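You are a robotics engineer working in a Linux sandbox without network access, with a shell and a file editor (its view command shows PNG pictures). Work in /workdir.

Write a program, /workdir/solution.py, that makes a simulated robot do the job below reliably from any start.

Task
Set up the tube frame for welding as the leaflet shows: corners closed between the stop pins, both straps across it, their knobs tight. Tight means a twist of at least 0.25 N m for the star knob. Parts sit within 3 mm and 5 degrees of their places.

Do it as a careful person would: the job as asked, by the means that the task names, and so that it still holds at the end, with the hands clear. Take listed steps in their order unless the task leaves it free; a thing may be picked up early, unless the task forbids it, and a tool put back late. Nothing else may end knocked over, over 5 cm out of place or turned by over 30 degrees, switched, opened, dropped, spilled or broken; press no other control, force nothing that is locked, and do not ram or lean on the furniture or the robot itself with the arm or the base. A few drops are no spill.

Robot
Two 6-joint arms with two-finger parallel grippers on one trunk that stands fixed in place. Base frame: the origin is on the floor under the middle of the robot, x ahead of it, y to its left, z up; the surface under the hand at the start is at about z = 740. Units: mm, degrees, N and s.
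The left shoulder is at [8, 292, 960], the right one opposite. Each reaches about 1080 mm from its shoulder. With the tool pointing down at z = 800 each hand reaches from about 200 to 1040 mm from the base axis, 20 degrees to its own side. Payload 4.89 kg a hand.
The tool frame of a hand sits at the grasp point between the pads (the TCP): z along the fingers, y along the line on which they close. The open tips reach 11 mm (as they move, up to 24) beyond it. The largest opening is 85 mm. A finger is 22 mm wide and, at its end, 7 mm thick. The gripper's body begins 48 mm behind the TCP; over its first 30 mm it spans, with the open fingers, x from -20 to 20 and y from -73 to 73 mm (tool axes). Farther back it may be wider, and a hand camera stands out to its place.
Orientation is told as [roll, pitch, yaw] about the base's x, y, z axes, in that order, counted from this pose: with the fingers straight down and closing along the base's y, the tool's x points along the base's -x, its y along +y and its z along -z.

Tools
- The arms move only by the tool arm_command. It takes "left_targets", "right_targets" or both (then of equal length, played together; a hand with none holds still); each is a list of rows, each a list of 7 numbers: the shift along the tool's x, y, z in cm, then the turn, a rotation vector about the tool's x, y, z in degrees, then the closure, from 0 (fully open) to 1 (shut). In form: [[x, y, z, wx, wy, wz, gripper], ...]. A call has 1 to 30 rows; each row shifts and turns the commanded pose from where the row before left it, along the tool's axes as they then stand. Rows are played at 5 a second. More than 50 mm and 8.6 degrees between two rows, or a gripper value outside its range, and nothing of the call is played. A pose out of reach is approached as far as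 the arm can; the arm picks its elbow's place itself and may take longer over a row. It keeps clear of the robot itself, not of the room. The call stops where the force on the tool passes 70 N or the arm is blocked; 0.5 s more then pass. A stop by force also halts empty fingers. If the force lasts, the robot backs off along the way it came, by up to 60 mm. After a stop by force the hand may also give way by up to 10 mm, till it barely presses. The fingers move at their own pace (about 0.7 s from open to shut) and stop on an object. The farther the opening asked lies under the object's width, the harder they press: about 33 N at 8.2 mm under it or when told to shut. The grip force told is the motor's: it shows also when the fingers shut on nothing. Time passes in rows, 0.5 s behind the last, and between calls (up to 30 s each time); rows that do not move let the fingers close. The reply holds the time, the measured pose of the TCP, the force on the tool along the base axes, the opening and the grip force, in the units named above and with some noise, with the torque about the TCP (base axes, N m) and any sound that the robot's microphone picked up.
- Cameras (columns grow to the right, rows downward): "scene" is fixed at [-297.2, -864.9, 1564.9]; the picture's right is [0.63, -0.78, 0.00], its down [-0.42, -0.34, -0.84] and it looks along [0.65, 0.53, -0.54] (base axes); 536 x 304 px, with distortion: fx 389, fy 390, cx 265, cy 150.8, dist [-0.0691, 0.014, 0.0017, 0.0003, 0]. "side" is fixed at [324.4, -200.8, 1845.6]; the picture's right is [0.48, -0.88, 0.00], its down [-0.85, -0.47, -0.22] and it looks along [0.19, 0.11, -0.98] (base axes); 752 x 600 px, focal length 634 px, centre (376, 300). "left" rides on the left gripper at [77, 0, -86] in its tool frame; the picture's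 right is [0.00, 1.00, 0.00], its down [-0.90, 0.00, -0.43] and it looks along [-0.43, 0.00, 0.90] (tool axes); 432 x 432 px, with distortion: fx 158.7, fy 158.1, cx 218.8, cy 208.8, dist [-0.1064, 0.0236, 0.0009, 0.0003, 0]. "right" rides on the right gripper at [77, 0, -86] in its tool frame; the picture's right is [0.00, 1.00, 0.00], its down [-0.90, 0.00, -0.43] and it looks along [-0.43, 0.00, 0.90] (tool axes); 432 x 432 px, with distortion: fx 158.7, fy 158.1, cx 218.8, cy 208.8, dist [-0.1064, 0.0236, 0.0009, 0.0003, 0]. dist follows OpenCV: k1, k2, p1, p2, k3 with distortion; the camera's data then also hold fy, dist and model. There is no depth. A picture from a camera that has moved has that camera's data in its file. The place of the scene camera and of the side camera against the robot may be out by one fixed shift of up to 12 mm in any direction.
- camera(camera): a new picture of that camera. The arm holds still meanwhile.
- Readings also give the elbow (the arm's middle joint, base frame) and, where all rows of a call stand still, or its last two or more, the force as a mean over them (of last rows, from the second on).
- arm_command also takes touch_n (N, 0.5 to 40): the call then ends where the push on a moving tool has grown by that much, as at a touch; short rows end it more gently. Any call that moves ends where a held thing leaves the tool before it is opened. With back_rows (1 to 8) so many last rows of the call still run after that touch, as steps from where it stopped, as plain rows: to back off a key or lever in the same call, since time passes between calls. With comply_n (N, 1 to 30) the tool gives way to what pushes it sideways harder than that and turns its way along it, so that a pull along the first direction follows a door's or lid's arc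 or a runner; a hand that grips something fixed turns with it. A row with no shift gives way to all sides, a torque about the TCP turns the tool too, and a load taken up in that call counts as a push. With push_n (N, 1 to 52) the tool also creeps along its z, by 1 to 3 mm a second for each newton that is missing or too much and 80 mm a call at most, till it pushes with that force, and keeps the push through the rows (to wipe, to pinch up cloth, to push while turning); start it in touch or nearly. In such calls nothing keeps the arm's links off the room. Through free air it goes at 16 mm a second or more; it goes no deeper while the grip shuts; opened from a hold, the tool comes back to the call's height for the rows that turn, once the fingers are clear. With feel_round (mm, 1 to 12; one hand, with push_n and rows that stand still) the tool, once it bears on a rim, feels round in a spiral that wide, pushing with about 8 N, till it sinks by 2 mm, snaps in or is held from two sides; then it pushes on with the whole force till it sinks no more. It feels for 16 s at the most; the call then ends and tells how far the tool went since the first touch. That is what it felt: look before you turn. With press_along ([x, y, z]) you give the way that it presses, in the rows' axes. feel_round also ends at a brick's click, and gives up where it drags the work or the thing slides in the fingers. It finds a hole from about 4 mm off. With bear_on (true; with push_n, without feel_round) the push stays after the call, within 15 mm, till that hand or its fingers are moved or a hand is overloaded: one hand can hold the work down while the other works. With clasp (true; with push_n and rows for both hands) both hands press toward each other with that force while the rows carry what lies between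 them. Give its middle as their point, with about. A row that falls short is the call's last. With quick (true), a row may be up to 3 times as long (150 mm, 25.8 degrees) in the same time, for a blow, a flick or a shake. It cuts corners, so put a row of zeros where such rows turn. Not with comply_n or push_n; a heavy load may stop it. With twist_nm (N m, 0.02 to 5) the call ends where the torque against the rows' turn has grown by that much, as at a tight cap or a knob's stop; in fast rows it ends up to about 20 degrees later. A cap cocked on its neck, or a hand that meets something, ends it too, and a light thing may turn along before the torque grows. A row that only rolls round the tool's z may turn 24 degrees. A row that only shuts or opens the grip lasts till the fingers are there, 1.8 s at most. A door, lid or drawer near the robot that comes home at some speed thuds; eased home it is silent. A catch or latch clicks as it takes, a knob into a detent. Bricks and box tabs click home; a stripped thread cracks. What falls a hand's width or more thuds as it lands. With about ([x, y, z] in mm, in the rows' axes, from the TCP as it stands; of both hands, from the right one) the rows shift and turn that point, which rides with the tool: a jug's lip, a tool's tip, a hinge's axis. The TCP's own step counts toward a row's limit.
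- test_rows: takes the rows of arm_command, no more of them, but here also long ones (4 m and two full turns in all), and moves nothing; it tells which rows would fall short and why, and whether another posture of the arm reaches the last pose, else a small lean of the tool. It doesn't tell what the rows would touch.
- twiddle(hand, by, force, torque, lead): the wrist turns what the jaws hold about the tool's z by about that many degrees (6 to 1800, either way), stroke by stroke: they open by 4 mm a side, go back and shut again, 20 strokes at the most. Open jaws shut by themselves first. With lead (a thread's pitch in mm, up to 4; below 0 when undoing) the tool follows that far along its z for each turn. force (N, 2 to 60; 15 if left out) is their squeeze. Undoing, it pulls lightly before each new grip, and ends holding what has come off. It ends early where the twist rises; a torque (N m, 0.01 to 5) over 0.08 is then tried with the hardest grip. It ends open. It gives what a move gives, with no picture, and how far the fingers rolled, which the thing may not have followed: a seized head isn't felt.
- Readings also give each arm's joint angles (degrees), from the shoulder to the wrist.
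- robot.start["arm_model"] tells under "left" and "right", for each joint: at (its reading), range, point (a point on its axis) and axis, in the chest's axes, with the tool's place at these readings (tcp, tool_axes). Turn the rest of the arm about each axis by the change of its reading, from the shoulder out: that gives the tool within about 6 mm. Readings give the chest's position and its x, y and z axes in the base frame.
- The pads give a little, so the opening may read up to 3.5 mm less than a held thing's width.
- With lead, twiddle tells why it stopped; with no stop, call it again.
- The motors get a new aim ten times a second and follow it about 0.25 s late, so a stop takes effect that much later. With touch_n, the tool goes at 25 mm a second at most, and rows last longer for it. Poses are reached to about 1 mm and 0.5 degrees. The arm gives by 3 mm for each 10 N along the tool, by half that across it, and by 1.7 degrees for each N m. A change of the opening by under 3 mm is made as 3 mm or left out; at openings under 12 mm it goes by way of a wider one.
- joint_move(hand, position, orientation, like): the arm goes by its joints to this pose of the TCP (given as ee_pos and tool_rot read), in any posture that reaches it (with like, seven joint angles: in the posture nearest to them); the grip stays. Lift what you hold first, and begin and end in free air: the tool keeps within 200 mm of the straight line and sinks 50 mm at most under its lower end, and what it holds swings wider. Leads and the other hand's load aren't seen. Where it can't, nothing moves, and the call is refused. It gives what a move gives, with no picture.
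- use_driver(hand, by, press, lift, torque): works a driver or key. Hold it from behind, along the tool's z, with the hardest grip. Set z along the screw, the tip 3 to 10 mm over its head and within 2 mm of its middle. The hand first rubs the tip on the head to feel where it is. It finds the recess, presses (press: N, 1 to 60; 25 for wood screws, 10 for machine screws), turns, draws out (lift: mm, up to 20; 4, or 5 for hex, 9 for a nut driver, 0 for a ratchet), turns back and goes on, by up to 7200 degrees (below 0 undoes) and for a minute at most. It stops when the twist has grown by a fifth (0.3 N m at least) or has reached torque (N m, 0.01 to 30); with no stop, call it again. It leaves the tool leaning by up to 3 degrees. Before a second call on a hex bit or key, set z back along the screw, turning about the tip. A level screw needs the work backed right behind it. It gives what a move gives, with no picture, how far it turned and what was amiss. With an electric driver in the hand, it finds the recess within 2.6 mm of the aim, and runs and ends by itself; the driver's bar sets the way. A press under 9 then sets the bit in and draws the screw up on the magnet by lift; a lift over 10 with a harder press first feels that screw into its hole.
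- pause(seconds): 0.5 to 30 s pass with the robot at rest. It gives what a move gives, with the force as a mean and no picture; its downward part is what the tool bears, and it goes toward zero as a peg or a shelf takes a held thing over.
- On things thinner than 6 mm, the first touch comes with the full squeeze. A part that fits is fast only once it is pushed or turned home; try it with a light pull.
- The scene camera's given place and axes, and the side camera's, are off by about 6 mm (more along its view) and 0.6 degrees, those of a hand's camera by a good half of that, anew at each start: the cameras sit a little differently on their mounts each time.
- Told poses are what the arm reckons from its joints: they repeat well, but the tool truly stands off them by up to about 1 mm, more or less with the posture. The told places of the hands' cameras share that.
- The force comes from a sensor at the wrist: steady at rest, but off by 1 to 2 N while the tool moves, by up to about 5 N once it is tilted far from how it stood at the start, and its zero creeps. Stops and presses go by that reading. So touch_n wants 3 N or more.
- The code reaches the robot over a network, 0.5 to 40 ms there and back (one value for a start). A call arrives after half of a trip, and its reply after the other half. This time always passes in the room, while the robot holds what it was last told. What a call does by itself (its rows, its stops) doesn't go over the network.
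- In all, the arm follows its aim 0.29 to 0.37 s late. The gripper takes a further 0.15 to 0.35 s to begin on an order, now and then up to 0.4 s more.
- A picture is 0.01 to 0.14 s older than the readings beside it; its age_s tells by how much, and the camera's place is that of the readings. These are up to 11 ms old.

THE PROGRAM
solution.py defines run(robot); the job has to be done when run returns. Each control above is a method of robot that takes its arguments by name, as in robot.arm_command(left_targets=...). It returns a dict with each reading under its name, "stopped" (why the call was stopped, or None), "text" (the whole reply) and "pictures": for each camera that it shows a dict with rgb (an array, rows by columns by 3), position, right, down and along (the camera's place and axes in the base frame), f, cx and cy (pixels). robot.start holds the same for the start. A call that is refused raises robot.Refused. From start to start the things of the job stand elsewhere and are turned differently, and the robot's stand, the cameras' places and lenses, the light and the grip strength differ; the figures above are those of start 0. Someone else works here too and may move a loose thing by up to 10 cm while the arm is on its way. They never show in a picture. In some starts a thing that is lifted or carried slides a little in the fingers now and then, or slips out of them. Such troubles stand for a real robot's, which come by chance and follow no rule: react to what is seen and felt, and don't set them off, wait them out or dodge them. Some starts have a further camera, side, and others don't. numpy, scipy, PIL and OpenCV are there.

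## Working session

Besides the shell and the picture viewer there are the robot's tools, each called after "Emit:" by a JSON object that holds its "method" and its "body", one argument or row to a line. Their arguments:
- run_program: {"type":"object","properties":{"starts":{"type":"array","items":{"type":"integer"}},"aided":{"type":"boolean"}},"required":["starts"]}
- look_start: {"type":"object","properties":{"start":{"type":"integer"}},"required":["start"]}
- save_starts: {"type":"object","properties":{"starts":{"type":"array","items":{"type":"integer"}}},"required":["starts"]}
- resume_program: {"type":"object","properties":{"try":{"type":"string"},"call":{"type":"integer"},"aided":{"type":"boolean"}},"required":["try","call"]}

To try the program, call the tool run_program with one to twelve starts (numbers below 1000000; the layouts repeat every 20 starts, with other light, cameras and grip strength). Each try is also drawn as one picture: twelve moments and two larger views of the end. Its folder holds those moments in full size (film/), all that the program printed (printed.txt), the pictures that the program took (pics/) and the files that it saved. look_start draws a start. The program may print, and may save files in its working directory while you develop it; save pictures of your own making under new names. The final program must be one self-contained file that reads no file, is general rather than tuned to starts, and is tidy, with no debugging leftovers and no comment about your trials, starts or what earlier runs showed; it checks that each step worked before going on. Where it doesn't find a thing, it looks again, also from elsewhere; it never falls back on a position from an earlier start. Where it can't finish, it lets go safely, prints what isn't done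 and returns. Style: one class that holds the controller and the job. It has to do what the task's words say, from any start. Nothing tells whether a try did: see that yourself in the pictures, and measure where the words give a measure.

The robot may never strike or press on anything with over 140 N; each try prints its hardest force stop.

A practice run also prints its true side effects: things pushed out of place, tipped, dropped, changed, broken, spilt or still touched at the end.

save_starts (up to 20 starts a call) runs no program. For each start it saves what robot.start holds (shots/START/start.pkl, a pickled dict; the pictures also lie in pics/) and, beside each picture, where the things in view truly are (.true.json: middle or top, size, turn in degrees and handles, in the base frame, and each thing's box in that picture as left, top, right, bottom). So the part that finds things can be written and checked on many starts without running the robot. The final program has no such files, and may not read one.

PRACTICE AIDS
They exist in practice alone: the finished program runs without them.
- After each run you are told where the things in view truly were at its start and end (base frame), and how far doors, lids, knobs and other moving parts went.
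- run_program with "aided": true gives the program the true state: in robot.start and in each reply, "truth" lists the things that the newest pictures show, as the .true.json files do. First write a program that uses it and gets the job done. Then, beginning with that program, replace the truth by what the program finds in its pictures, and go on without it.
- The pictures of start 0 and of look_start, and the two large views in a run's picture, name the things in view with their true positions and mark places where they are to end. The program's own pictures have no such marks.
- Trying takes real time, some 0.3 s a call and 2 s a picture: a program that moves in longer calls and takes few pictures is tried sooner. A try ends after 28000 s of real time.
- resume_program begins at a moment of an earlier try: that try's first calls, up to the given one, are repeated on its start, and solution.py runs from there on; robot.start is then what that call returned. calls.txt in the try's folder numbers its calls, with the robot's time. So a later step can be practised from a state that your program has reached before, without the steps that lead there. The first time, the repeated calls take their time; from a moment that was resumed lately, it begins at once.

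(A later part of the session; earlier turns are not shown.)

```bash
cd /workdir && cat src/a_geometry.py
```

```text
"""Set up the tube frame for welding, in the order of the leaflet.

Six stop pins go into the plate, then the long and the short tubes between
them, the two straps onto the studs, and last the star knobs, screwed tight.

Both hand cameras are calibrated on the plate's grid of holes. Each part is
found by fitting its outline to the pictures: where it lies, again in the
fingers, and once more in its place. Lengths are in mm, angles in degrees, and
a pose is a 4x4 matrix.
"""
from collections import Counter
from contextlib import suppress
from functools import cache
from itertools import product
from types import SimpleNamespace

import cv2
import numpy as np
from numpy.linalg import inv, norm
from scipy import ndimage
from scipy.optimize import least_squares
from scipy.spatial import Delaunay
from scipy.spatial.transform import Rotation

SIDE = {"left": 1, "right": -1}
UP = np.array([0.0, 0.0, 1.0])
DOWN = np.diag([-1.0, 1.0, -1.0, 1.0])  # the tool with its fingers straight down
FULL_OPENING = 85.0
WRIST_BACK = 242.0                      # from the TCP to the wrist's middle
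WRIST_LINK = 100.0                      # from there to the end of the forearm
ARM_LENGTH = 818.0                      # from the shoulder to there, nearly stretched
ARM_GIVE = 0.3                          # mm for each N along the tool
PLATE_HEIGHT = 32.0                     # the plate's face over the table
BLOCK_HEIGHT = 22.0
STUD_HEIGHT = 46.0
HOLE_PITCH = 50.0
TABLE = np.array([(-235, -590), (440, 590)])  # its corners, from the plate's middle
AREA_STEP = 7.0                         # between the places at which things are looked for
THREAD_LEAD = 1.5
THREAD_LENGTH = 9.0                     # how far a knob goes down as it is screwed on
KNOB_TORQUE = 0.45                      # N m; 0.25 counts as tight
DRAG_FORCE = 15.0                       # N, on a part that is slid with the fingertips
WIDEST_GAP = 1.8                        # at a corner that counts as closed
MOST_TRIES = 12                         # for each place

# How far a pose may be off, along and about three axes.
FREE = (5, 5, 5, 10, 10, 10)
ASKEW = (2, 2, 0.3, 1, 1, 5)            # known from several sides, but not lying level
RESTING = (5, 5, 0.05, 0.05, 0.05, 10)
FRAMED = (0.1, 5, 0.05, 0.05, 0.05, 10)  # a tube whose neighbours hide both its ends, by its own axes
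ANCHORED = (1, 1, 0.5, 0.02, 0.02, 0.1)  # the plate, as one posture of an arm sees it
FIRM = (0.5, 0.5, 0.03, 0.03, 0.03, 0.5)  # this and the rest: in the fingers, by the tool's axes
SHIFTED = (10, 0.5, 0.03, 0.03, 0.03, 2)
SUNK = (1, 0.5, 4, 0.3, 0.4, 1)
SLID = (2.5, 0.5, 4, 0.3, 7, 1)
LONG_REACHES = (12, 9, 6, 4, 3, 2, 2, 2)  # how far off, in pixels, its edges are sought then, round by round

# Where the hand stands for its pictures: (shift from the plate's middle, turn).
CALIBRATION_STANCES = [((20, 0, 140), (0, 0, 0)), ((0, 30, 110), (0, 0, 75)), ((0, -30, 110), (0, 0, -75)),
                       ((-20, 0, 110), (0, 20, 0)), ((10, 0, 110), (22, -10, 0)), ((10, 0, 110), (-22, -10, 0))]
SURVEY_STANCES = [((70, 90, 190), (0, -30, 0)), ((170, 400, 170), (0, -15, 0)), ((120, 270, 160), (0, 0, 0)),
                  ((20, 430, 170), (0, 0, 0)), ((-100, 380, 170), (0, 0, 0)), ((-50, 240, 160), (0, 0, 0))]


# ---------------------------------------------------------------- geometry

def pose(position=(0, 0, 0), turn=(0, 0, 0)):
    """A pose, or a stack of them, from positions and rotation vectors."""
    position, turn = np.broadcast_arrays(np.array(position, float), np.array(turn, float))
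    matrix = np.tile(np.eye(4), position.shape[:-1] + (1, 1))
    matrix[..., :3, :3] = Rotation.from_rotvec(turn.copy(), degrees=True).as_matrix()
    matrix[..., :3, 3] = position
    return matrix


def spin(angle):
    return pose(turn=np.multiply.outer(angle, UP))


def turn_of(matrix):
    return Rotation.from_matrix(matrix[..., :3, :3]).as_rotvec(degrees=True)


def moved(matrix, shift=(0, 0, 0), turn=(0, 0, 0)):
    """The pose, shifted and turned about its own origin along the base axes."""
    result = pose(turn=turn) @ matrix @ pose(np.zeros(np.shape(shift)))
    result[..., :3, 3] = matrix[..., :3, 3] + shift
    return result


def transform(matrix, points):
    return points @ np.swapaxes(matrix[..., :3, :3], -1, -2) + matrix[..., None, :3, 3]


def unit(vectors):
    return vectors / (norm(vectors, axis=-1, keepdims=True) + 1e-12)


def dot(a, b):
    return np.einsum("...i,...i->...", a, b)


def ramp(value, zero, one):
    return np.clip((value - zero) / (one - zero), 0, 1)


def tilt(axis):
    """The angle between a unit vector and the vertical."""
    return np.degrees(np.arccos(np.clip(axis[..., 2], -1, 1)))


def righting(axis):
    """The shortest rotation vector that turns a unit vector straight up."""
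    return unit(np.cross(axis + [1e-9, 0, 0], UP)) * tilt(axis)[..., None]


def grid(*axes):
    return np.stack(np.meshgrid(*axes, indexing="ij"), -1).reshape(-1, len(axes)).astype(float)


def box_points(low, high, step):
    """Points on the faces of a box."""
    points = grid(*[np.linspace(a, b, int(np.ceil(abs(b - a) / step)) + 1) for a, b in zip(low, high)])
    return points[(np.isclose(points, low) | np.isclose(points, high)).any(1)]


def finger_reach(opening):
    """How far the fingertips stand beyond the TCP."""
    return np.sqrt(57.15 ** 2 - (opening / 2 - 4.9) ** 2) - 32.7


def gripper_boxes(opening):
    """Opposite corners, in the tool frame, of boxes round the fingers, the gripper's body and the camera."""
    half, tip = opening / 2, finger_reach(opening)
    finger = np.array([[(-11, half, tip - 38), (11, half + 7.5, tip)],
                       [(-8, half + 7.5, tip - 38), (8, half + 13.5, tip - 5.5)],
                       [(-14, half, tip - 58), (14, half + 30, tip - 38)],
                       [(-19, half, -85), (19, 68, tip - 58)]])
    return np.r_[finger, finger * (1, -1, 1), [[(-20, -40, -95), (20, 40, -48)],
                                               [(-58, -40, -190), (40, 40, -90)],
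                                               [(62, -22, -124), (108, 22, -78)]]]


@cache
def gripper_corners(opening):
    return np.concatenate([box_points(*box, 200) for box in gripper_boxes(opening)])


@cache
def gripper_points(opening):
    steps = (6, 7, 8, 12) * 2 + (14, 25, 16)
    return np.concatenate([box_points(*box, step) for box, step in zip(gripper_boxes(opening), steps)])


# ------------------------------------------------------------------ shapes

def to_box(points, half, middle=(0, 0, 0)):
    return (np.abs(points - middle) - half).max(-1)


def to_cylinder(points, radius, bottom, top):
    x, y, z = np.moveaxis(points, -1, 0)
    return np.maximum(np.hypot(x, y) - radius, np.maximum(bottom - z, z - top))


def ring(radius, z, count=24):
    angle = np.arange(count) * 2 * np.pi / count
    radius = radius(angle) if callable(radius) else radius
    return np.c_[radius * np.cos(angle), radius * np.sin(angle), np.full(count, z)]


def rectangle(half_x, half_y, z):
    return np.array([(-half_x, -half_y, z), (half_x, -half_y, z), (half_x, half_y, z), (-half_x, half_y, z)])


def star(angle):
    return 18.2 + 2.5 * np.cos(6 * angle)


def edges_of(rings):
    """(point, tangent, one face's normal, the other's) along the edges of a stack of rings."""
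    rings = np.array(rings, float)
    after = np.roll(rings, -1, 1)
    sides = unit(np.cross(after[:-1] - rings[1:], after[1:] - rings[:-1]))
    cap = np.tile(UP, (1, rings.shape[1], 1))
    faces = np.concatenate([-cap, sides, cap])
    lines = []
    for k, i in np.ndindex(rings.shape[:2]):
        lines.append((rings[k, i], after[k, i], faces[k, i], faces[k + 1, i]))
        if k + 1 < len(rings):
            lines.append((rings[k, i], rings[k + 1, i], sides[k, i - 1], sides[k, i]))
    edges = []
    for a, b, one, other in lines:
        count = max(1, int(np.sqrt(norm(b - a)) - 0.5))
        edges += [(a + (b - a) * (j + 0.5) / count, unit(b - a), one, other) for j in range(count)]
    return edges


def rim_of(middle, radius, normal=UP):
    """Edge entries for the mouth of a hole in a face with this normal."""
    return [(middle + point, unit(np.cross(UP, point)), normal, normal) for point in ring(radius, 0, 12)]


def rims_of_bore(radius, half_length):
    return rim_of(half_length * UP, radius) + rim_of(-half_length * UP, radius, -UP)


def skin_of(corners, distance):
    """Points all over a shape, for telling whether it touches something."""
    points = box_points(corners.min(0), corners.max(0), 7)
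    return np.r_[corners, points[distance(points) < 0.1]]


def shape(colour, distance, painted, plain=(), **more):
    """A model: edges where it has its colour, other edges, and a signed distance."""
    edges = np.array([*painted, *plain])
    model = dict(colour=colour, distance=distance, points=edges[:, 0], tangents=edges[:, 1],
                 normals=edges[:, 2:], painted=np.arange(len(edges)) < len(painted),
                 radius=norm(edges[:, 0], axis=1).max(), foot=-edges[:, 0, 2].min(),
                 skin=skin_of(edges[:, 0], distance), creases=True, round=False, dip=0, swell=0.01,
                 same=spin([0]), rests=spin([0]), lean_axis=(0, 1, 0), tolerance=(2.2, 3.5), least_match=0.53,
                 compact=False, seated=1.8, lookalikes=())
    return SimpleNamespace(**{**model, **more})


def tube_shape(length):
    outer, inner = length / 2, length / 2 - 25
    corners = np.array([(-outer, -12.5, 0), (outer, -12.5, 0), (inner, 12.5, 0), (-inner, 12.5, 0)])

    def distance(points):
        mitre = (np.abs(points[..., 0]) + points[..., 1] - inner - 12.5) / np.sqrt(2)
        return np.maximum(to_box(points, (outer, 12.5, 12.5)), mitre)

    return shape("blue", distance, edges_of([corners - 12.5 * UP, corners + 12.5 * UP]),
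                 creases=False, same=pose(turn=[(0, 0, 0), (0, 180, 0)]), rests=QUARTER_ROLLS,
                 leans=(0, 30, 38, 90), lean_axis=(1, 0, 0), tolerance=(2.2, 1.6),
                 grips=bar_grips(25, 25, (9, 4, 0, -4.5)), depth=25, seated=5, dip=15, swell=0.6, forces=(8, 12))


def to_plate(points):
    folded = np.concatenate([np.abs(points[..., :2]), points[..., 2:]], -1)
    return np.minimum.reduce([to_box(points, (125, 175, 6), (0, 0, -6)),
                              to_box(folded, (145, 13, 3), (0, 125, 3 - PLATE_HEIGHT)),
                              to_cylinder(folded - (0, 50, 0), 4.5, 0, STUD_HEIGHT)])


def to_pin(points):
    return np.minimum(to_cylinder(points, 12.5 - 2.5 * ramp(points[..., 2], 17, 20.5), -4.5, 20.5),
                      to_cylinder(points, 7.8, -20.5, 0))


def to_knob(points):
    lobes = star(np.arctan2(points[..., 1], points[..., 0])) * (1 - 0.11 * ramp(points[..., 2], 9.5, 11.5))
    return np.minimum(to_cylinder(points, lobes, -1.5, 11.5), to_cylinder(points, 10, -11.5, 0))


def leaflet_shape():
    """A sheet that leans back on its stand."""
    lean = pose(turn=(0, -63, 0))[:3, :3]
    edges = np.array(edges_of([rectangle(148.5, 210, -0.5), rectangle(148.5, 210, 0)])) @ lean.T
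    return shape("bright", lambda points: np.maximum(to_box(points, (97, 210, 133), (29, 0, 0)), points @ lean[:, 2]),
                 edges, creases=False)


def grips_of(width, height, depths, offsets=(0,), middle=0, lean=180, roll=0):
    """Grips across a part's y, each as (the tool's pose on the part, width, cost).

    The fingertips go by `depths` beyond the middle of the sides that they hold. Off the
    part's middle, the camera had better be over the longer end: from there it sees both ends.
    """
    grips = []
    for depth, offset, angle, side in product(depths, offsets, range(-lean, lean, 5), (0, 180)):
        tool = pose((offset, 0, middle), (roll, 0, 0)) @ pose(turn=(0, angle, 0)) @ spin(side) @ DOWN
        grips.append((tool @ pose((depth - finger_reach(width)) * UP), width,
                      40 / (height / 2 + depth) + abs(offset) / 12 + 3 * (offset * tool[0, 0] > 0)))
    return grips


def bar_grips(width, height, depths):
    """Grips for a bar that lies flat or on its side."""
    offsets = (0, 15, -15, 29, -29, 45, -45)
    return (grips_of(width, height, [depth for depth in depths if height / 2 + depth >= 6], offsets, lean=30)
            + grips_of(height, width, depths, offsets, lean=15, roll=90)
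            + grips_of(height, width, depths, offsets, lean=15, roll=-90))


def knob_grips():
    """Grips on two lobes a side or, at a pinch, on the tips of two opposite ones or on the faces of the rim."""
    makeshift = grips_of(41, 13, (11, 7), middle=5) + grips_of(13, 37, (-11.5,), middle=5, lean=30, roll=90)
    return (grips_of(37, 13, (11, 7, 3, 0.5), middle=5)
            + [(spin(30) @ tool, width, cost + 15 + 20 * (width < 20)) for tool, width, cost in makeshift])


QUARTER_ROLLS = pose(turn=[(angle, 0, 0) for angle in (0, 90, 180, 270)])
# The plate's frame: its origin in the middle of the face, y through both studs.
HOLES = np.array([(x, y, 0.0) for x in range(-100, 101, 50) for y in range(-150, 151, 50)
                  if (x, abs(y)) != (0, 50)])

# Points on a knob, each with the way in which it shows: on the end and the side of its brass boss, and on its top.
KNOB_MARKS = np.r_[ring(7.7, -11.5, 8), ring(10, -7, 8), ring(7.7, 11.5, 8)]
KNOB_MARKS_FACE = unit(np.r_[ring(0, -1, 8), ring(1, -0.6, 8), ring(0, 1, 8)])

# same: turns that leave a part as it was; rests: the ways in which it can lie;
# lookalikes: turns after which it looks much the same;
# leans: how far from upright it may be set down on the way to a better grip;
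# tolerance: the mm and degrees off its place within which it is left as it lies;
# least_match: the share of its edges that has to show while it is in the fingers;
# compact: it is small, and its turn about its own axis does not matter;
# depth: how far it goes down from the first touch into its place; seated: how near to that it is let go of;
# swell: by how much its bevels may make it look thicker or thinner;
# dip: how far its inner side hangs down as it enters, so that its mitres find those of its neighbours;
# forces: the touch that stops it on that way, and the push that then seats it (N).
SHAPES = {
    "plate": shape(None, to_plate, [], [edge for hole in HOLES for edge in rim_of(hole, 8)], radius=220.0),
    "leaflet": leaflet_shape(),
    "tin": shape("green", lambda points: to_cylinder(points, 33, -75, 75), edges_of([ring(33, -75), ring(33, 75)])),
    "block": shape("wood", lambda points: to_box(points, (82, 54, 11)),
                   edges_of([rectangle(82, 54, -11), rectangle(82, 54, 11)])),
    "stop pin": shape("yellow", to_pin, edges_of([ring(12.5, -4), ring(12.5, 17), ring(9.9, 20.5)]),
                      edges_of([ring(7.8, -20.5), ring(7.8, -3)]), round=True, compact=True,
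                      same=spin(np.arange(0, 360, 15)), rests=QUARTER_ROLLS, leans=(0, 90, 180),
                      lookalikes=pose(turn=np.r_[ring(45, 0, 6), ring(90, 0, 12), ring(140, 0, 6)]),
                      grips=grips_of(25, 25, (9.5, 5, 2, -2), middle=8), depth=16, forces=(4, 22), least_match=0.33),
    "long tube": tube_shape(273),
    "short tube": tube_shape(173),
    "strap": shape("red", lambda points: to_box(points, (84, 13, 5)),
                   edges_of([rectangle(84, 13, -5), rectangle(84, 13, 5)]), rims_of_bore(5.4, 5),
                   same=pose(turn=[(0, 0, 0), (0, 0, 180), (0, 180, 0), (180, 0, 0)]),
                   rests=QUARTER_ROLLS, leans=(0, 30, 45, 55, 90), lean_axis=(1, 0, 0),
                   grips=bar_grips(26, 10, (3.4, 1, -3)), depth=21, seated=4.2, swell=0.3, forces=(10, 30)),
    "star knob": shape("dark", to_knob,
                       edges_of([ring(star, -1.5, 48), ring(star, 9.5, 48), ring(star, 11.5, 48) * (0.89, 0.89, 1)]),
                       edges_of([ring(10, -11.5), ring(10, -1)]) + rims_of_bore(5.3, 11.5), compact=True,
                       same=spin(np.arange(0, 360, 60)), rests=QUARTER_ROLLS, leans=(0, 25, 45, 90, 100, 180),
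                       lookalikes=pose(turn=ring(15, 0, 6)),
                       grips=knob_grips(), grips_level=pose(17 * UP) @ DOWN, depth=2, forces=(4, 8), least_match=0.42),
}
TALL = ("leaflet", "tin")

# The leaflet's steps: each kind of part with its places in the plate's frame.
STEPS = {
    "stop pin": [pose((x, y, 4.5)) for x, y in
                 [(100, 100), (0, 150), (-100, 100), (100, -100), (0, -150), (-100, -100)]],
    "long tube": [pose((74.3, 0, 12.5), 90 * UP), pose((-74.3, 0, 12.5), -90 * UP)],
    "short tube": [pose((0, -124, 12.5)), pose((0, 124, 12.5), 180 * UP)],
    "strap": [pose((0, 50, 30)), pose((0, -50, 30))],
    "star knob": [pose((0, 50, 46.5)), pose((0, -50, 46.5))],
}


def clearance(things, points):
    """How far each point is from the nearest of these things, told up to 40 mm."""
    least = np.full(points.shape[:-1], 40.0)
    for thing in things:
        offset = points - thing.pose[:3, 3]
        near = dot(offset, offset) < (thing.shape.radius + 40) ** 2
        least[near] = np.minimum(least[near], thing.shape.distance(offset[near] @ thing.pose[:3, :3]))
    return least


def room(things, points):
    """How far these points keep from the table and the things on it, of which the plate is the first."""
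    return min(clearance(things, points).min(), points[:, 2].min() - things[0].pose[2, 3] + PLATE_HEIGHT)


def roomier(skin, things):
    """The level shift, along a free way and on the same support, that leaves the most room round these points."""
    outline = np.c_[skin[::3, :2], np.full(len(skin[::3]), skin[:, 2].max())]
    foot = np.r_[skin[:, :2].mean(0), skin[:, 2].min()] + ring(10, 0, 6)
    tightest, support = min(clearance(things, skin + 2 * UP).min(), 0), room(things, foot)
    options = [(np.inf, np.zeros(3))]
    for direction in ring(1, 0):
        for shift in np.arange(8, 61, 4)[:, None] * direction:
            if clearance(things, skin + shift + 2 * UP).min() < tightest - 1 or room(things, foot + shift) > support + 1:
                break
            options.append((np.exp(-clearance(things, outline + shift) / 10).mean() + norm(shift) / 4000, shift))
    return min(options, key=lambda option: option[0])[1]


def lies_over(upper, lower):
    """Whether one thing keeps another from being lifted."""
    over_it = transform(lower.pose, lower.shape.skin) + np.arange(8, 40, 8)[:, None, None] * UP
    return upper.pose[2, 3] < lower.pose[2, 3] + 29 and clearance([upper], over_it).min() < -3


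def new_thing(kind, where, resting=False):
    return SimpleNamespace(kind=kind, shape=SHAPES[kind], pose=where, resting=resting,
                           edge_match=0.0, colour_match=0.0, edges_seen=0, gap=0.0)


def misfit(thing, goal):
    """How far a part is from a pose, in mm and in degrees; turns that make no difference are left out."""
    change = inv(goal) @ thing.pose
    angle = tilt(change[:3, 2]) if thing.shape.compact else norm(turn_of(change @ thing.shape.same), axis=1).min()
    return np.array([norm(change[:3, 3]), angle])


def between_pads(held, grip):
    """A part's pose in the tool's frame once the pads have centred and squared it."""
    across = held[:3, :3] @ grip[:3, 1]
    held = moved(held, turn=np.degrees(np.cross(across, (0, 1, 0))))
    return moved(held, (0, -(held @ grip)[1, 3], 0))
```

```bash
cd /workdir && cat src/b_vision.py
```

```text
# ------------------------------------------------------------------ vision

def told_camera(picture):
    axes = np.array([picture["right"], picture["down"], picture["along"]], float).T
    return pose(picture["position"], turn_of(axes))


def make_view(picture, mount, white, tool, opening):
    """A hand camera's picture with its corrected pose and a mask of what the gripper leaves free."""
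    rgb = picture["rgb"].astype(np.float32)
    view = SimpleNamespace(
        told=told_camera(picture), camera=told_camera(picture) @ mount,
        focal=np.array([picture["f"], picture.get("fy", picture["f"])]),
        centre=np.array([picture["cx"], picture["cy"]]) - 0.5, dist=picture.get("dist", np.zeros(5)),
        light=((rgb + 2) / 257) ** 2.2, log=np.log(cv2.GaussianBlur(rgb, (0, 0), 0.7) + 4),
        white=white, colours={}, tool=tool, boxes=gripper_boxes(opening)[:-2],
        free=np.zeros(rgb.shape[:2], np.float32))
    view.free[3:int(0.75 * len(rgb)), 3:-3] = 1
    view.frame = view.free
    return masked(view, [transform(tool, box_points(*box, 100)) for box in view.boxes])


def masked(view, clouds):
    """The view without the pixels that these convex clouds of points cover."""
    covered = np.zeros(view.free.shape, np.uint8)
    for cloud in clouds:
        cv2.fillConvexPoly(covered, cv2.convexHull(project(view, cloud).round().astype(np.int32)), 1)
    return SimpleNamespace(**{**vars(view), "free": view.free * (1 - cv2.dilate(covered, None))})


def project(view, points):
    local = (points - view.camera[:3, 3]) @ view.camera[:3, :3]
    depth = np.maximum(local[..., 2], 0.3 * norm(local, axis=-1) + 1e-6)
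    x, y = local[..., 0] / depth, local[..., 1] / depth
    r2 = x * x + y * y
    k1, k2, p1, p2, k3 = view.dist
    gain = 1 + r2 * (k1 + r2 * (k2 + r2 * k3))
    return np.stack([x * gain + 2 * p1 * x * y + p2 * (r2 + 2 * x * x),
                     y * gain + p1 * (r2 + 2 * y * y) + 2 * p2 * x * y], -1) * view.focal + view.centre


def sample(image, pixels, how=cv2.INTER_LINEAR):
    """An image's values at pixel positions of any array shape."""
    count = pixels.size // 2
    table = np.zeros((count // 1024 + 1, 1024, 2), np.float32)
    table.reshape(-1, 2)[:count] = pixels.reshape(-1, 2)
    values = cv2.remap(image, table, None, how, borderMode=cv2.BORDER_REPLICATE)
    return values.reshape(table.size // 2, -1)[:count].reshape(pixels.shape[:-1] + image.shape[2:])


def colour_map(view, colour):
    """How much each pixel looks like this colour, from 0 to 1; the plate's steel is the white."""
    if colour not in view.colours:
        red, green, blue = np.moveaxis(view.log - view.white, -1, 0)
        if colour == "yellow":
            value = ramp(green - blue - 1.3 * (red - green), 0.08, 0.24) * ramp(red - green, 0.05, 0.1)
        elif colour == "wood":
            value = ramp(green - blue, 0.12, 0.24) * ramp(red - green, 0.08, 0.16)
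        elif colour == "red":
            value = ramp(red - 2 * green + blue, 0.08, 0.3) * ramp(red - green, 0.1, 0.2)
        elif colour == "blue":
            value = ramp(blue - red, 0.02, 0.065) * ramp(blue - red, 0.35, 0.25)
        elif colour == "green":
            value = ramp(green - red, 0.15, 0.35) * ramp(green - blue, 0.03, 0.1)
        elif colour == "dark":
            grey = ramp(red - green, 0.16, 0.11) * ramp(red - green, -0.1, -0.05) * ramp(blue - red, 0.07, 0.02)
            around = ndimage.uniform_filter(ndimage.grey_closing(green, 61), 21)
            value = np.maximum(ramp(around - green, 0.05, 0.9) * grey, colour_map(view, "yellow"))
        else:
            value = ramp(ndimage.grey_closing(green, 5) - np.percentile(green, 75), -0.5, 0.6)
        view.colours[colour] = value.astype(np.float32)
    return view.colours[colour]


def ray_hits(things, points, directions):
    rays = points[:, None] + unit(directions)[:, None] * np.r_[1:12:1.5, 12:80:4][:, None]
    return clearance(things, rays).min(1) < -0.4


def in_sight(view, points, things):
    """Which points are in the picture and hidden neither by the gripper nor by these things."""
    eye = view.camera[None, :3, 3]
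    start, end = transform(inv(view.tool), eye), transform(inv(view.tool), points)
    crossing = (view.boxes - start) / (end - start + 1e-9)[:, None, None]
    enter, leave = crossing.min(2).max(-1), crossing.max(2).min(-1)
    behind_gripper = (np.maximum(enter, 0) < np.minimum(leave, 0.97)).any(1)
    return (sample(view.frame, project(view, points)) > 0.99) & ~behind_gripper & ~ray_hits(things, points, eye - points)


def outward(model, index, sight):
    """The directions that lead off a model across these edges, at right angles to the line of sight."""
    across = unit(np.cross(model.tangents[index], sight))
    return across * np.where(dot(across, model.normals[index].sum(1)) < 0, -1, 1)[:, None]


def nearness(view, points):
    return ramp(norm(points - view.camera[:3, 3], axis=-1), 650, 250) ** 2


def boss_match(poses, view):
    """For each pose of a knob, how well brass shows on its boss and not on its top, from -1 to 1."""
    points = transform(poses, KNOB_MARKS)
    facing = dot(unit(view.camera[:3, 3] - points), KNOB_MARKS_FACE @ poses[:, :3, :3].transpose(0, 2, 1))
    pixels = project(view, points)
    brass = sample(colour_map(view, "yellow"), pixels)
    merit = np.where(KNOB_MARKS[:, 2] < 0, 1.8 * brass - 0.8, -brass)
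    return 3 * (ramp(facing, 0.1, 0.8) * sample(view.free, pixels) * merit).mean(1)


def overlap(model, poses, views, gap):
    """For each pose, how well the model's outline has its colour inside and another outside."""
    points, normals = model.points[model.painted], model.normals[model.painted]
    total, weight = np.zeros(len(poses)), np.full(len(poses), 1e-6)
    for view in (view for view in views if nearness(view, poses[:, :3, 3]).max() > 0.1):
        eye = np.einsum("nji,nj->ni", poses[:, :3, :3], view.camera[:3, 3] - poses[:, :3, 3])
        facing = [eye @ normals[:, k].T > dot(points, normals[:, k]) for k in (0, 1)]
        which, index = np.nonzero(facing[0] != facing[1])
        axes = poses[which, :3, :3]
        edge = np.einsum("nij,nj->ni", axes, points[index]) + poses[which, :3, 3]
        off = gap * np.einsum("nij,nj->ni", axes, outward(model, index, eye[which] - points[index]))
        pixels = project(view, np.stack([edge - off, edge + off]))
        inside, outside = sample(colour_map(view, model.colour), pixels)
        seen, near = sample(view.free, pixels).min(0), nearness(view, poses[:, :3, 3])
        contrast = 0.2 * inside + 0.8 * np.tanh(3 * (inside - outside))
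        if model is SHAPES["star knob"]:
            contrast += 0.5 * boss_match(poses, view)[which]
        total += near * np.bincount(which, seen * contrast, len(poses))
        weight += near * np.bincount(which, 0.85 * seen + 0.15, len(poses))
    return total / weight


def climb(model, poses, views, spread, rng):
    """Improve the likeliest poses by random steps that shrink from `spread`; gives them with the best first."""
    poses, tries = poses[np.argsort(-overlap(model, poses, views, spread[0]))[:8]], 32
    for scale in np.geomspace(1, 0.12, 10):
        steps = rng.normal(size=(len(poses), tries, 7)) * (rng.random((len(poses), tries, 7)) < 0.4) * scale
        steps[:, 0] = 0
        steps = steps.reshape(-1, 7) * (*spread, model.radius / 5)
        trial = moved(np.repeat(poses, tries, 0) @ pose(steps[:, 6:] * (1, 0, 0)), steps[:, :3], steps[:, 3:6])
        score = overlap(model, trial, views, 1.5 + 4 * scale).reshape(-1, tries)
        poses = trial[score.argmax(1) + tries * np.arange(len(poses))]
    return poses[np.argsort(-score.max(1))]


def match_edges(thing, view, others, reach):
    """Look up to `reach` pixels across each visible edge of a thing for that edge in the picture.

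    Gives the edge points, the directions across them, the offsets found (mm),
    the size of a pixel there (mm), and how clear each edge is, from 0 to 1.
    """
    model = thing.shape
    sight = transform(inv(thing.pose), view.camera[None, :3, 3]) - model.points
    facing = dot(sight[:, None], model.normals) > 0
    outline = facing[:, 0] != facing[:, 1]
    crease = model.creases & facing.all(1) & (np.abs(model.normals[..., 2]).max(1) > 0.99)
    index = np.flatnonzero(outline | crease)
    points = transform(thing.pose, model.points[index])
    across = outward(model, index, sight[index]) @ thing.pose[:3, :3].T
    alike = [other for other in others if other.shape.colour == model.colour]
    blends = outline[index] & ray_hits(alike, points + 2 * across, points - view.camera[:3, 3])
    shows = in_sight(view, points, [thing, *others]) & ~blends & (clearance(alike, points) > 3)
    index, points, across = index[shows], points[shows], across[shows]
    along = model.tangents[index] @ thing.pose[:3, :3].T
    pixel = 1 / norm(project(view, points + across) - project(view, points), axis=1)

    steps = np.arange(-reach - 2, reach + 2.01, 0.25)
    lines = points[:, None] + across[:, None] * (pixel[:, None] * steps)[..., None]
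    light = np.mean([sample(view.light, project(view, lines + (side * pixel[:, None] * along)[:, None]),
                            cv2.INTER_CUBIC) for side in (-0.8, 0, 0.8)], 0)
    slope = ndimage.gaussian_filter1d(light, 2, axis=1, order=1)
    level = ndimage.gaussian_filter1d(light, 4, axis=1) + 0.01
    strength = 4 * norm(slope / level, axis=-1)
    if model.colour:
        colour = sample(colour_map(view, model.colour), project(view, lines))
        inside, outside = np.roll(colour, 7, 1), np.roll(colour, -7, 1)
        fitting = np.where(outline[index, None], ramp(inside - 0.75 * outside, 0, 0.4),
                           ramp(np.minimum(inside, outside), 0, 0.3))
        strength = np.minimum(strength, 0.4) * np.where(model.painted[index, None], 0.25 + 0.75 * fitting, 1)
    steep = norm(slope / level.mean(1, keepdims=True), axis=-1)
    before, after = np.roll(steep, 1, 1), np.roll(steep, -1, 1)
    peaks = (steep >= before) & (steep > after) & (np.abs(steps) <= reach)
    merit = peaks * np.sqrt(strength) * np.exp(-(steps / reach) ** 2)
    best = np.arange(len(points)), merit.argmax(1)
    between = 0.125 * (before - after)[best] / np.minimum((before - 2 * steep + after)[best], -1e-9)
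    offset = (steps[best[1]] + np.clip(between, -0.25, 0.25)) * pixel
    return points, across, offset, pixel, ramp(strength[best], 0.03, 0.1) * peaks[best]


def apart_from(things, views, below_plate=False):
    """The views without the parts among these things, and without the plate where that may hide what is sought."""
    known = [transform(thing.pose, thing.shape.points) for thing in things if thing.kind in STEPS]
    known += [transform(thing.pose, box_points((-125, -175, -12), (125, 175, 0), 90))
              for thing in things if thing.kind == "plate" and below_plate]
    return [masked(view, known) for view in views]


def fit(thing, views, others, doubt, frame=np.eye(3), reaches=(5, 4, 3, 2, 2, 2)):
    """The thing with its pose fitted to the edges in the pictures, and how well its edges and colour then match.

    doubt: how far the given pose may be off, along and about the frame's axes.
    """
    found = new_thing(thing.kind, thing.pose, thing.resting)
    model, middle = thing.shape, thing.pose[:3, 3]
    below_plate = middle[2] < others[0].pose[2, 3] - 12
    views = [view for view in views if nearness(view, middle) > 0.15] or views[:1]
    others = [other for other in others
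              if other is not thing and norm(other.pose[:3, 3] - middle) < other.shape.radius + model.radius + 60]
    idle_turn = np.r_[0, 0, 0, thing.pose[:3, 2] @ frame, 0] * model.round
    stiffness = np.diag(1 / np.square([*doubt, model.swell])) + 100 * np.outer(idle_turn, idle_turn)
    change = np.zeros(7)
    for reach in reaches:
        matches = [match_edges(found, view, others, reach) for view in views]
        points, across, offset, pixel, clear = (np.concatenate(column) for column in zip(*matches))
        if len(points) < 8:
            return new_thing(thing.kind, thing.pose, thing.resting)
        levers = np.radians(np.cross(points - found.pose[:3, 3], across))
        slopes = np.c_[across @ frame, levers @ frame, np.ones(len(points))]
        step = np.zeros(7)
        for width in (reach, reach / 2, reach / 4):
            error = (offset - slopes @ step) / pixel
            weighted = slopes.T * clear / (1 + (error / width) ** 2) ** 2 / (0.6 * pixel) ** 2
            step = np.linalg.solve(weighted @ slopes + stiffness, weighted @ offset - stiffness @ change)
        change[:6] += step[:6]
        found.pose = moved(found.pose, frame @ step[:3], frame @ step[3:6])
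    agree = clear * ramp(np.abs(offset - slopes @ step) / np.maximum(pixel, 0.8), 1.5, 0.7)
    shares = (across @ found.pose[:3, :3]) ** 2 + 1 / len(points)
    found.edge_match, found.edges_seen = min(agree @ shares / shares.sum(0)), len(points)
    if model.colour:
        found.colour_match = min(1, *overlap(model, found.pose[None], apart_from(others, views, below_plate), 4))
    return found


def mitres(tube, others):
    """For each end of a tube at which another one adjoins: points on their tops, in rows across the seam."""
    for end in (1, -1):
        middle = (end * (tube.shape.points[:, 0].max() - 12.5), 0, 12.5)
        patch = grid(np.arange(-6, 6.1, 1.5), np.arange(-10, 10.1, 0.25)) @ [(end, -1, 0), (end, 1, 0)] / np.sqrt(2)
        points = transform(tube.pose, middle + patch).reshape(9, -1, 3)
        if tube.kind.endswith("tube") and clearance(others, points[:, -1]).max() < 2:
            yield points


def widest_gap(tube, views, others):
    """The width of the widest dark gap that shows between a tube and its neighbours."""
    widths = [0]
    for points, view in product(mitres(tube, others), views):
        if in_sight(view, points[4, ::10], others).all():
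            light = sample(view.light, project(view, points), cv2.INTER_CUBIC).mean((0, 2))
            widths.append(0.25 * np.maximum(0.95 - light / ndimage.grey_closing(light, 41), 0).sum())
    return max(widths)


def likeness(thing):
    return thing.edge_match + thing.colour_match + 0.15 * thing.resting


def convincing(thing):
    return thing.edge_match > 0.5 and thing.colour_match > 0.15 and likeness(thing) > 1.1


def certain(thing):
    return thing.edge_match > 0.7 and likeness(thing) > 1.45


def settled(model, where, others):
    """The poses near this one in which a model lies level on the table or on another thing, the nearest first."""
    up = max(model.rests[:, 2, :3] @ where[:3, :3].T, key=lambda axis: axis[2])
    level = moved(where, turn=righting(up))
    above = transform(level, model.points)[:, 2].min() - others[0].pose[2, 3]
    surfaces = [-PLATE_HEIGHT, BLOCK_HEIGHT - PLATE_HEIGHT, 0, 25, 35]
    if model.round and level[2, 2] > 0.99:
        surfaces += [surface - model.depth for surface in surfaces[1:3]]
    for surface in sorted(surfaces, key=lambda z: abs(z - above)):
        trial = moved(level, (surface - above) * UP)
        gaps = clearance(others, transform(trial, model.points))
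        borne = surface == -PLATE_HEIGHT or gaps.min() < 2
        if tilt(up) < 25 and abs(surface - above) < 20 and borne and gaps[model.painted].min() > -3:
            yield trial


def likely_poses(model, views, others, area):
    """Rough poses for the middle of a model: where the pictures show a patch of its colour and size."""
    places = transform(others[0].pose, grid(*area))
    total, weight = 0, 0.2
    for view in views:
        pixels = project(view, places)
        seen = sample(view.free, pixels) * nearness(view, places)
        total, weight = total + seen * sample(colour_map(view, model.colour), pixels), weight + seen
    share = (total / weight).astype(np.float32)
    gaps = clearance(others, places[share > 0.2])
    height = places[share > 0.2, 2] - others[0].pose[2, 3] + PLATE_HEIGHT
    tall = [thing for thing in others if thing.kind in TALL]
    plausible = (gaps > 2) & (clearance(tall, places[share > 0.2]) > np.minimum(height - 25, 35))
    share[share > 0.2] *= plausible * np.where(np.minimum(gaps, height) < 30, 1, 0.7)
    share = share.reshape([len(axis) for axis in area]) ** 2
    half = model.points[model.painted, :2].max(0)
    steps = AREA_STEP * np.arange(-(half.max() // AREA_STEP) - 3, half.max() // AREA_STEP + 4)
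    angles = np.arange(0, 180, 6 if half[0] > 1.2 * half[1] else 180)
    scores = []
    for angle in angles:
        gap = (np.abs(grid(steps, steps) @ spin(angle)[:2, :2]) - half).max(1).reshape(len(steps), -1)
        inside, around = ramp(gap, 1, -4), ramp(np.abs(gap - 10), 8, 2)
        scores.append(cv2.filter2D(share, -1, inside / inside.sum() - 0.7 * around / around.sum()))
    best, turn = np.max(scores, 0), angles[np.argmax(scores, 0)]
    peaks = np.argsort(-(best * (best == ndimage.maximum_filter(best, 7))).ravel())[:5]
    return pose(places[peaks], turn.reshape(-1, 1)[peaks] * UP)


def each(poses, turns):
    return (poses[:, None] @ turns).reshape(-1, 4, 4)


def finds_near(kind, rough, views, others, rng):
    """Things fitted near a rough pose of their middle: first lying on the table, then in any way."""
    model = SHAPES[kind]
    heights = model.points[model.painted, 2]
    middle = pose((heights.min() + heights.max()) / 2 * UP)
    rolls = middle @ model.rests @ inv(middle)
    starts = each(rough @ spin(np.arange(0, 360, 20)), model.rests @ inv(middle))

    def resting(poses):
        return [fit(new_thing(kind, level, resting=True), views, others, RESTING)
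                for where in poses for level in settled(model, where, others)]

    def askew(poses):
        things = [fit(new_thing(kind, where), views, others, FREE) for where in poses]
        for thing in things:
            if abs(room(others, transform(thing.pose, model.skin))) > 4:
                thing.edge_match /= 2   # it would hang in the air, or stick in something
        return things + resting(thing.pose for thing in sorted(things, key=likeness)[-4:])

    drop = transform(starts, model.points)[..., 2].min(1) - others[0].pose[2, 3] + PLATE_HEIGHT
    poses = each(pose(grid((-8, 0, 8), (-8, 0, 8), [0])), moved(starts, -drop[:, None] * UP))
    poses = climb(model, poses, apart_from(others, views, below_plate=True), (6, 6, 0, 0, 0, 8), rng)
    lying = resting(each(poses[:1], rolls))
    yield lying

    rest = apart_from(others, views)
    poses = climb(model, starts, rest, (6, 6, 6, 0, 0, 8), rng)
    poses = climb(model, each(poses[:2], rolls), rest, (5, 5, 4, 8, 8, 8), rng)
    finds = resting(poses[:1]) + askew(each(poses[:1], rolls))
    yield finds

    best = max(lying + finds, key=likeness)
    if best.colour_match > 0.5:
        yield askew(best.pose @ middle @ turn @ inv(middle) for turn in model.lookalikes)


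def search(kind, views, others, area, rng):
    """The thing of this kind, in an area round the plate (the first of the others), that fits the pictures best."""
    found = []
    for rough in likely_poses(SHAPES[kind], apart_from(others, views), others, area):
        for finds in finds_near(kind, rough, views, others, rng):
            found = sorted(found + finds, key=likeness)
            if found and likeness(found[-1]) > 1.8 and found[-1].edge_match > 0.85:
                return found[-1]
    return found[-1]


def search_standing(kind, views, others, area, rng):
    """The same for a tall thing that stands on the table."""
    model = SHAPES[kind]
    spots = grid(area[0][::3], area[1][::3], [model.foot - PLATE_HEIGHT], (-12, 0, 12))
    poses = others[0].pose @ pose(spots[:, :3], spots[:, 3:] * UP)
    on_table = np.abs(spots[:, 1]) < TABLE[1, 1] - model.radius
    poses = poses[on_table & (clearance(others, transform(poses, model.points[::5])).min(1) > 5)]
    poses = climb(model, poses, views, (13, 13, 0, 0, 0, 5), rng)
    return fit(new_thing(kind, poses[0], resting=True), views, others, RESTING)


def dark_spots(view, z):
    """The middles of all round dark spots of a hole's size, taken to lie at this height."""
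    steps = np.arange(-440, 441, 2.0)
    points = grid(view.camera[0, 3] + 100 + steps, view.camera[1, 3] + steps, [z]).reshape(len(steps), -1, 3)
    pixels = project(view, points)
    level = sample(view.log, pixels).mean(-1)
    soft = cv2.GaussianBlur(level, (0, 0), 1.0)
    around = np.min([np.roll(soft, shift, (0, 1)) for shift in np.round(ring(7.5, 0, 12)[:, :2]).astype(int)], 0)
    free = ndimage.minimum_filter(sample(view.free, pixels), 9)
    contrast = (around - cv2.GaussianBlur(level, (0, 0), 1.6)) * free
    return points[(contrast > 0.25) & (contrast == ndimage.maximum_filter(contrast, 13))]


def find_grid(view, z):
    """The plate's rough pose from its holes, and by how many holes it beats the next best; or None."""
    spots = dark_spots(view, z)[:, :2]
    cells, lattice = [], None
    for spot in spots:
        for x, y in (spots - spot)[np.abs(norm(spots - spot, axis=1) - HOLE_PITCH) < 6]:
            angle = (np.degrees(np.arctan2(y, x)) + 45) % 90 - 45
            trial = np.vstack([HOLE_PITCH * spin(angle)[:2, :2].T, spot])
            for reach in (1.5, 3, 8):
                exact = (spots - trial[2]) @ inv(trial[:2])
                whole = np.round(exact)
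                hit = (norm(exact - whole, axis=1) < 0.14) & (norm(whole, axis=1) < reach)
                trial, _, rank, _ = np.linalg.lstsq(np.c_[whole[hit], np.ones(hit.sum())], spots[hit], rcond=None)
                if rank < 3:
                    break
            if rank == 3 and hit.sum() > len(cells):
                cells, lattice = whole[hit], trial
    if len(cells) < 8:
        return None
    seen = set(map(tuple, cells))
    options = []
    for quarter in (0, 90):
        pattern = np.round(transform(spin(quarter), HOLES)[:, :2] / HOLE_PITCH)
        options += [(len(seen & set(map(tuple, pattern + middle))), -quarter, middle)
                    for middle in product(range(-6, 7), repeat=2)]
    second, (count, quarter, middle) = sorted(options)[-2:]
    eye = view.camera[:3, 3]
    scale = np.sqrt(abs(np.linalg.det(lattice[:2]))) / HOLE_PITCH
    angle = np.degrees(np.arctan2(lattice[0, 1] - lattice[1, 0], lattice[0, 0] + lattice[1, 1])) + quarter
    return pose(eye + (np.r_[np.r_[middle, 1] @ lattice, z] - eye) / scale, angle * UP), count - second[0]


def sight_holes(view, plate):
    """The holes whose round rims show in a picture: their places on the plate, and where they are seen."""
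    middles = dark_spots(view, plate[2, 3])
    rays, radii = ring(1, 0), np.arange(3, 13.01, 0.25)
    design = np.c_[rays[:, :2], np.ones(len(rays))]
    if not len(middles):
        return middles, middles
    for _ in range(3):
        pixels = project(view, middles[:, None, None] + rays[:, None] * radii[:, None])
        slope = ndimage.gaussian_filter1d(sample(view.light, pixels, cv2.INTER_CUBIC).mean(-1), 2.5, order=1)
        weights = np.maximum(slope - 0.7 * slope.max(-1, keepdims=True), 0) + 1e-12
        rim = weights @ radii / weights.sum(-1)
        circle = rim @ np.linalg.pinv(design).T
        middles[:, :2] += circle[:, :2]
    gaps = norm(middles[:, None] - transform(plate, HOLES), axis=-1)
    good = ((np.std(circle @ design.T - rim, axis=1) < 0.5) & (np.abs(circle[:, 2] - 8.2) < 1.2)
            & (sample(view.free, pixels).min((1, 2)) > 0.99) & (gaps.min(1) < 20))
    return HOLES[gaps.argmin(1)[good]], middles[good]


def solve_mount(views, plate):
    """The camera's offset on its mount, the level plate's pose, and the holes' median error in pixels."""
    def unpack(values):
        return pose(values[:3], values[3:6]), moved(plate, values[6:9], values[9] * UP)

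    def errors(values):
        mount, where = unpack(values)
        for view in views:
            view.camera = view.told @ mount
        return np.concatenate([(project(view, transform(where, holes)) - pixels).ravel()
                               for view, holes, pixels in sightings])

    values = np.zeros(10)
    for _ in range(3):
        seen = [(view, *sight_holes(view, unpack(values)[1])) for view in views]
        sightings = [(view, holes, project(view, middles)) for view, holes, middles in seen if len(holes) > 3]
        if len(sightings) < 4:
            return np.eye(4), plate, np.inf
        values = least_squares(errors, values, loss="soft_l1", f_scale=0.3).x
    return *unpack(values), np.median(np.abs(errors(values)))
```

Emit:
{"method": "run_program", "body": {
  "starts": [28,29,30,31],
  "aided": true
}}

```text
start 28: the program ran to its end; ended at 908 s after 316 calls; force stops 0; side effects: none; picture: runs/028_start28/film.png
truly, at the start (base frame, mm): stop pin middle [575.0, -232.0, 766.0], turned -90.0 degrees; stop pin middle [575.0, -290.0, 766.0], turned -90.0 degrees; stop pin middle [575.0, -348.0, 766.0], turned -90.0 degrees; stop pin middle [635.0, -232.0, 766.0], turned -90.0 degrees; stop pin middle [635.0, -290.0, 766.0], turned -90.0 degrees; stop pin middle [635.0, -348.0, 766.0], turned -90.0 degrees; long mitered tube middle [672.0, 214.0, 752.0], turned 4.0 degrees; short mitered tube middle [644.0, 350.0, 752.0], turned 171.0 degrees; long mitered tube middle [738.0, 278.0, 752.0], turned 3.0 degrees; short mitered tube middle [702.0, 467.0, 752.0], turned 13.0 degrees; clamp strap middle [728.0, -269.0, 745.0], turned -87.0 degrees; clamp strap middle [778.0, -326.0, 745.0], turned -88.0 degrees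; star knob middle [877.0, -246.0, 751.0], turned -99.0 degrees; star knob middle [845.0, -352.0, 751.0], turned -64.0 degrees; anti spatter tin middle [1070.0, -440.0, 815.0], turned -90.0 degrees
truly, at the end (base frame, mm): stop pin middle [715.0, 160.0, 776.0], turned -61.0 degrees; stop pin middle [615.0, 110.0, 776.0], turned -62.0 degrees; stop pin middle [615.0, -90.0, 776.0], turned -61.0 degrees; stop pin middle [815.0, 110.0, 776.0], turned -63.0 degrees; stop pin middle [815.0, -90.0, 776.0], turned -79.0 degrees; stop pin middle [715.0, -140.0, 776.0], turned -61.0 degrees; long mitered tube middle [641.0, 10.0, 784.0], turned -90.0 degrees; short mitered tube middle [715.0, -114.0, 784.0], turned 0.0 degrees; long mitered tube middle [790.0, 9.0, 784.0], turned 90.0 degrees; short mitered tube middle [715.0, 134.0, 784.0], turned -180.0 degrees; clamp strap middle [715.0, 60.0, 802.0], turned 180.0 degrees; clamp strap middle [715.0, -40.0, 802.0], turned 180.0 degrees; star knob middle [715.0, 60.0, 818.0], turned -65.0 degrees; star knob middle [715.0, -40.0, 818.0], turned -45.0 degrees
The frame is set up and both knobs are tight.

start 29: the program ran to its end; ended at 898 s after 315 calls; force stops 0; side effects: none; picture: runs/028_start29/film.png
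truly, at the start (base frame, mm): stop pin middle [525.0, -232.0, 766.0], turned -90.0 degrees; stop pin middle [525.0, -290.0, 766.0], turned -90.0 degrees; stop pin middle [525.0, -348.0, 766.0], turned -90.0 degrees; stop pin middle [585.0, -232.0, 766.0], turned -90.0 degrees; stop pin middle [585.0, -290.0, 766.0], turned -90.0 degrees; stop pin middle [585.0, -348.0, 766.0], turned -90.0 degrees; long mitered tube middle [591.0, 222.0, 752.0], turned -9.0 degrees; short mitered tube middle [675.0, 395.0, 752.0], turned -179.0 degrees; long mitered tube middle [597.0, 317.0, 752.0], turned 1.0 degrees; short mitered tube middle [577.0, 460.0, 752.0], turned -3.0 degrees; clamp strap middle [656.0, -321.0, 745.0], turned -79.0 degrees; clamp strap middle [728.0, -244.0, 745.0], turned -92.0 degrees; star knob middle [804.0, -244.0, 751.0], turned -75.0 degrees; star knob middle [910.0, -238.0, 751.0], turned -36.0 degrees
truly, at the end (base frame, mm): stop pin middle [665.0, 160.0, 776.0], turned -69.0 degrees; stop pin middle [765.0, -90.0, 776.0], turned -72.0 degrees; stop pin middle [565.0, -90.0, 776.0], turned -67.0 degrees; stop pin middle [765.0, 110.0, 776.0], turned -74.0 degrees; stop pin middle [565.0, 110.0, 776.0], turned -59.0 degrees; stop pin middle [665.0, -140.0, 776.0], turned -75.0 degrees; long mitered tube middle [740.0, 10.0, 784.0], turned 90.0 degrees; short mitered tube middle [665.0, 134.0, 784.0], turned 180.0 degrees; long mitered tube middle [590.0, 10.0, 784.0], turned -90.0 degrees; short mitered tube middle [665.0, -114.0, 784.0], turned 0.0 degrees; clamp strap middle [665.0, -40.0, 802.0], turned -2.0 degrees; clamp strap middle [665.0, 60.0, 802.0], turned 180.0 degrees; star knob middle [665.0, 60.0, 818.0], turned -5.0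 degrees; star knob middle [665.0, -40.0, 818.0], turned -93.0 degrees
The frame is set up and both knobs are tight.

start 30: the program ran to its end; ended at 940 s after 332 calls; force stops 0; side effects: none; picture: runs/028_start30/film.png
truly, at the start (base frame, mm): stop pin middle [575.0, -282.0, 766.0], turned -90.0 degrees; stop pin middle [575.0, -340.0, 766.0], turned -90.0 degrees; stop pin middle [575.0, -398.0, 766.0], turned -90.0 degrees; stop pin middle [635.0, -282.0, 766.0], turned -90.0 degrees; stop pin middle [635.0, -340.0, 766.0], turned -90.0 degrees; stop pin middle [635.0, -398.0, 766.0], turned -90.0 degrees; long mitered tube middle [680.0, 168.0, 752.0], turned 9.0 degrees; short mitered tube middle [675.0, 311.0, 752.0], turned 166.0 degrees; long mitered tube middle [661.0, 237.0, 752.0], turned -1.0 degrees; short mitered tube middle [791.0, 451.0, 752.0], turned -65.0 degrees; clamp strap middle [706.0, -315.0, 745.0], turned -87.0 degrees; clamp strap middle [766.0, -309.0, 745.0], turned -100.0 degrees; star knob middle [842.0, -268.0, 751.0], turned -90.0 degrees; star knob middle [837.0, -412.0, 751.0], turned -91.0 degrees
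truly, at the end (base frame, mm): stop pin middle [715.0, 110.0, 776.0], turned -57.0 degrees; stop pin middle [815.0, -140.0, 776.0], turned -90.0 degrees; stop pin middle [615.0, -140.0, 776.0], turned -65.0 degrees; stop pin middle [815.0, 60.0, 776.0], turned -74.0 degrees; stop pin middle [615.0, 60.0, 776.0], turned -47.0 degrees; stop pin middle [715.0, -190.0, 776.0], turned -80.0 degrees; long mitered tube middle [640.0, -40.0, 784.0], turned -90.0 degrees; short mitered tube middle [715.0, -164.0, 784.0], turned 0.0 degrees; long mitered tube middle [790.0, -40.0, 784.0], turned 90.0 degrees; short mitered tube middle [716.0, 84.0, 784.0], turned -180.0 degrees; clamp strap middle [715.0, -90.0, 802.0], turned 180.0 degrees; clamp strap middle [715.0, 10.0, 802.0], turned 180.0 degrees; star knob middle [715.0, 10.0, 818.0], turned -106.0 degrees; star knob middle [715.0, -90.0, 818.0], turned -143.0 degrees
Placing a short tube: the fingers did not close on the short tube.
The frame is set up and both knobs are tight.

start 31: the program ran to its end; ended at 932 s after 320 calls; force stops 0; side effects: none; picture: runs/028_start31/film.png
truly, at the start (base frame, mm): stop pin middle [575.0, -382.0, 766.0], turned -90.0 degrees; stop pin middle [575.0, -440.0, 766.0], turned -90.0 degrees; stop pin middle [575.0, -498.0, 766.0], turned -90.0 degrees; stop pin middle [635.0, -382.0, 766.0], turned -90.0 degrees; stop pin middle [635.0, -440.0, 766.0], turned -90.0 degrees; stop pin middle [635.0, -498.0, 766.0], turned -90.0 degrees; long mitered tube middle [658.0, 72.0, 752.0], turned -3.0 degrees; short mitered tube middle [646.0, 211.0, 752.0], turned -170.0 degrees; long mitered tube middle [737.0, 141.0, 752.0], turned 0.0 degrees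; short mitered tube middle [609.0, 314.0, 752.0], turned 18.0 degrees; clamp strap middle [721.0, -428.0, 745.0], turned -98.0 degrees; clamp strap middle [784.0, -441.0, 745.0], turned -96.0 degrees; star knob middle [848.0, -371.0, 751.0], turned -102.0 degrees; star knob middle [853.0, -461.0, 751.0], turned 162.0 degrees
truly, at the end (base frame, mm): stop pin middle [715.0, 10.0, 776.0], turned -64.0 degrees; stop pin middle [815.0, -240.0, 776.0], turned -75.0 degrees; stop pin middle [615.0, -240.0, 776.0], turned -67.0 degrees; stop pin middle [815.0, -40.0, 776.0], turned -66.0 degrees; stop pin middle [615.0, -40.0, 776.0], turned -50.0 degrees; stop pin middle [715.0, -290.0, 776.0], turned -67.0 degrees; long mitered tube middle [790.0, -140.0, 784.0], turned 90.0 degrees; short mitered tube middle [716.0, -264.0, 784.0], turned 0.0 degrees; long mitered tube middle [640.0, -140.0, 784.0], turned -90.0 degrees; short mitered tube middle [716.0, -15.0, 784.0], turned 180.0 degrees; clamp strap middle [715.0, -90.0, 802.0], turned 180.0 degrees; clamp strap middle [715.0, -190.0, 802.0], turned 179.0 degrees; star knob middle [715.0, -90.0, 818.0], turned -137.0 degrees; star knob middle [715.0, -190.0, 818.0], turned 148.0 degrees
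The frame is set up and both knobs are tight.
```

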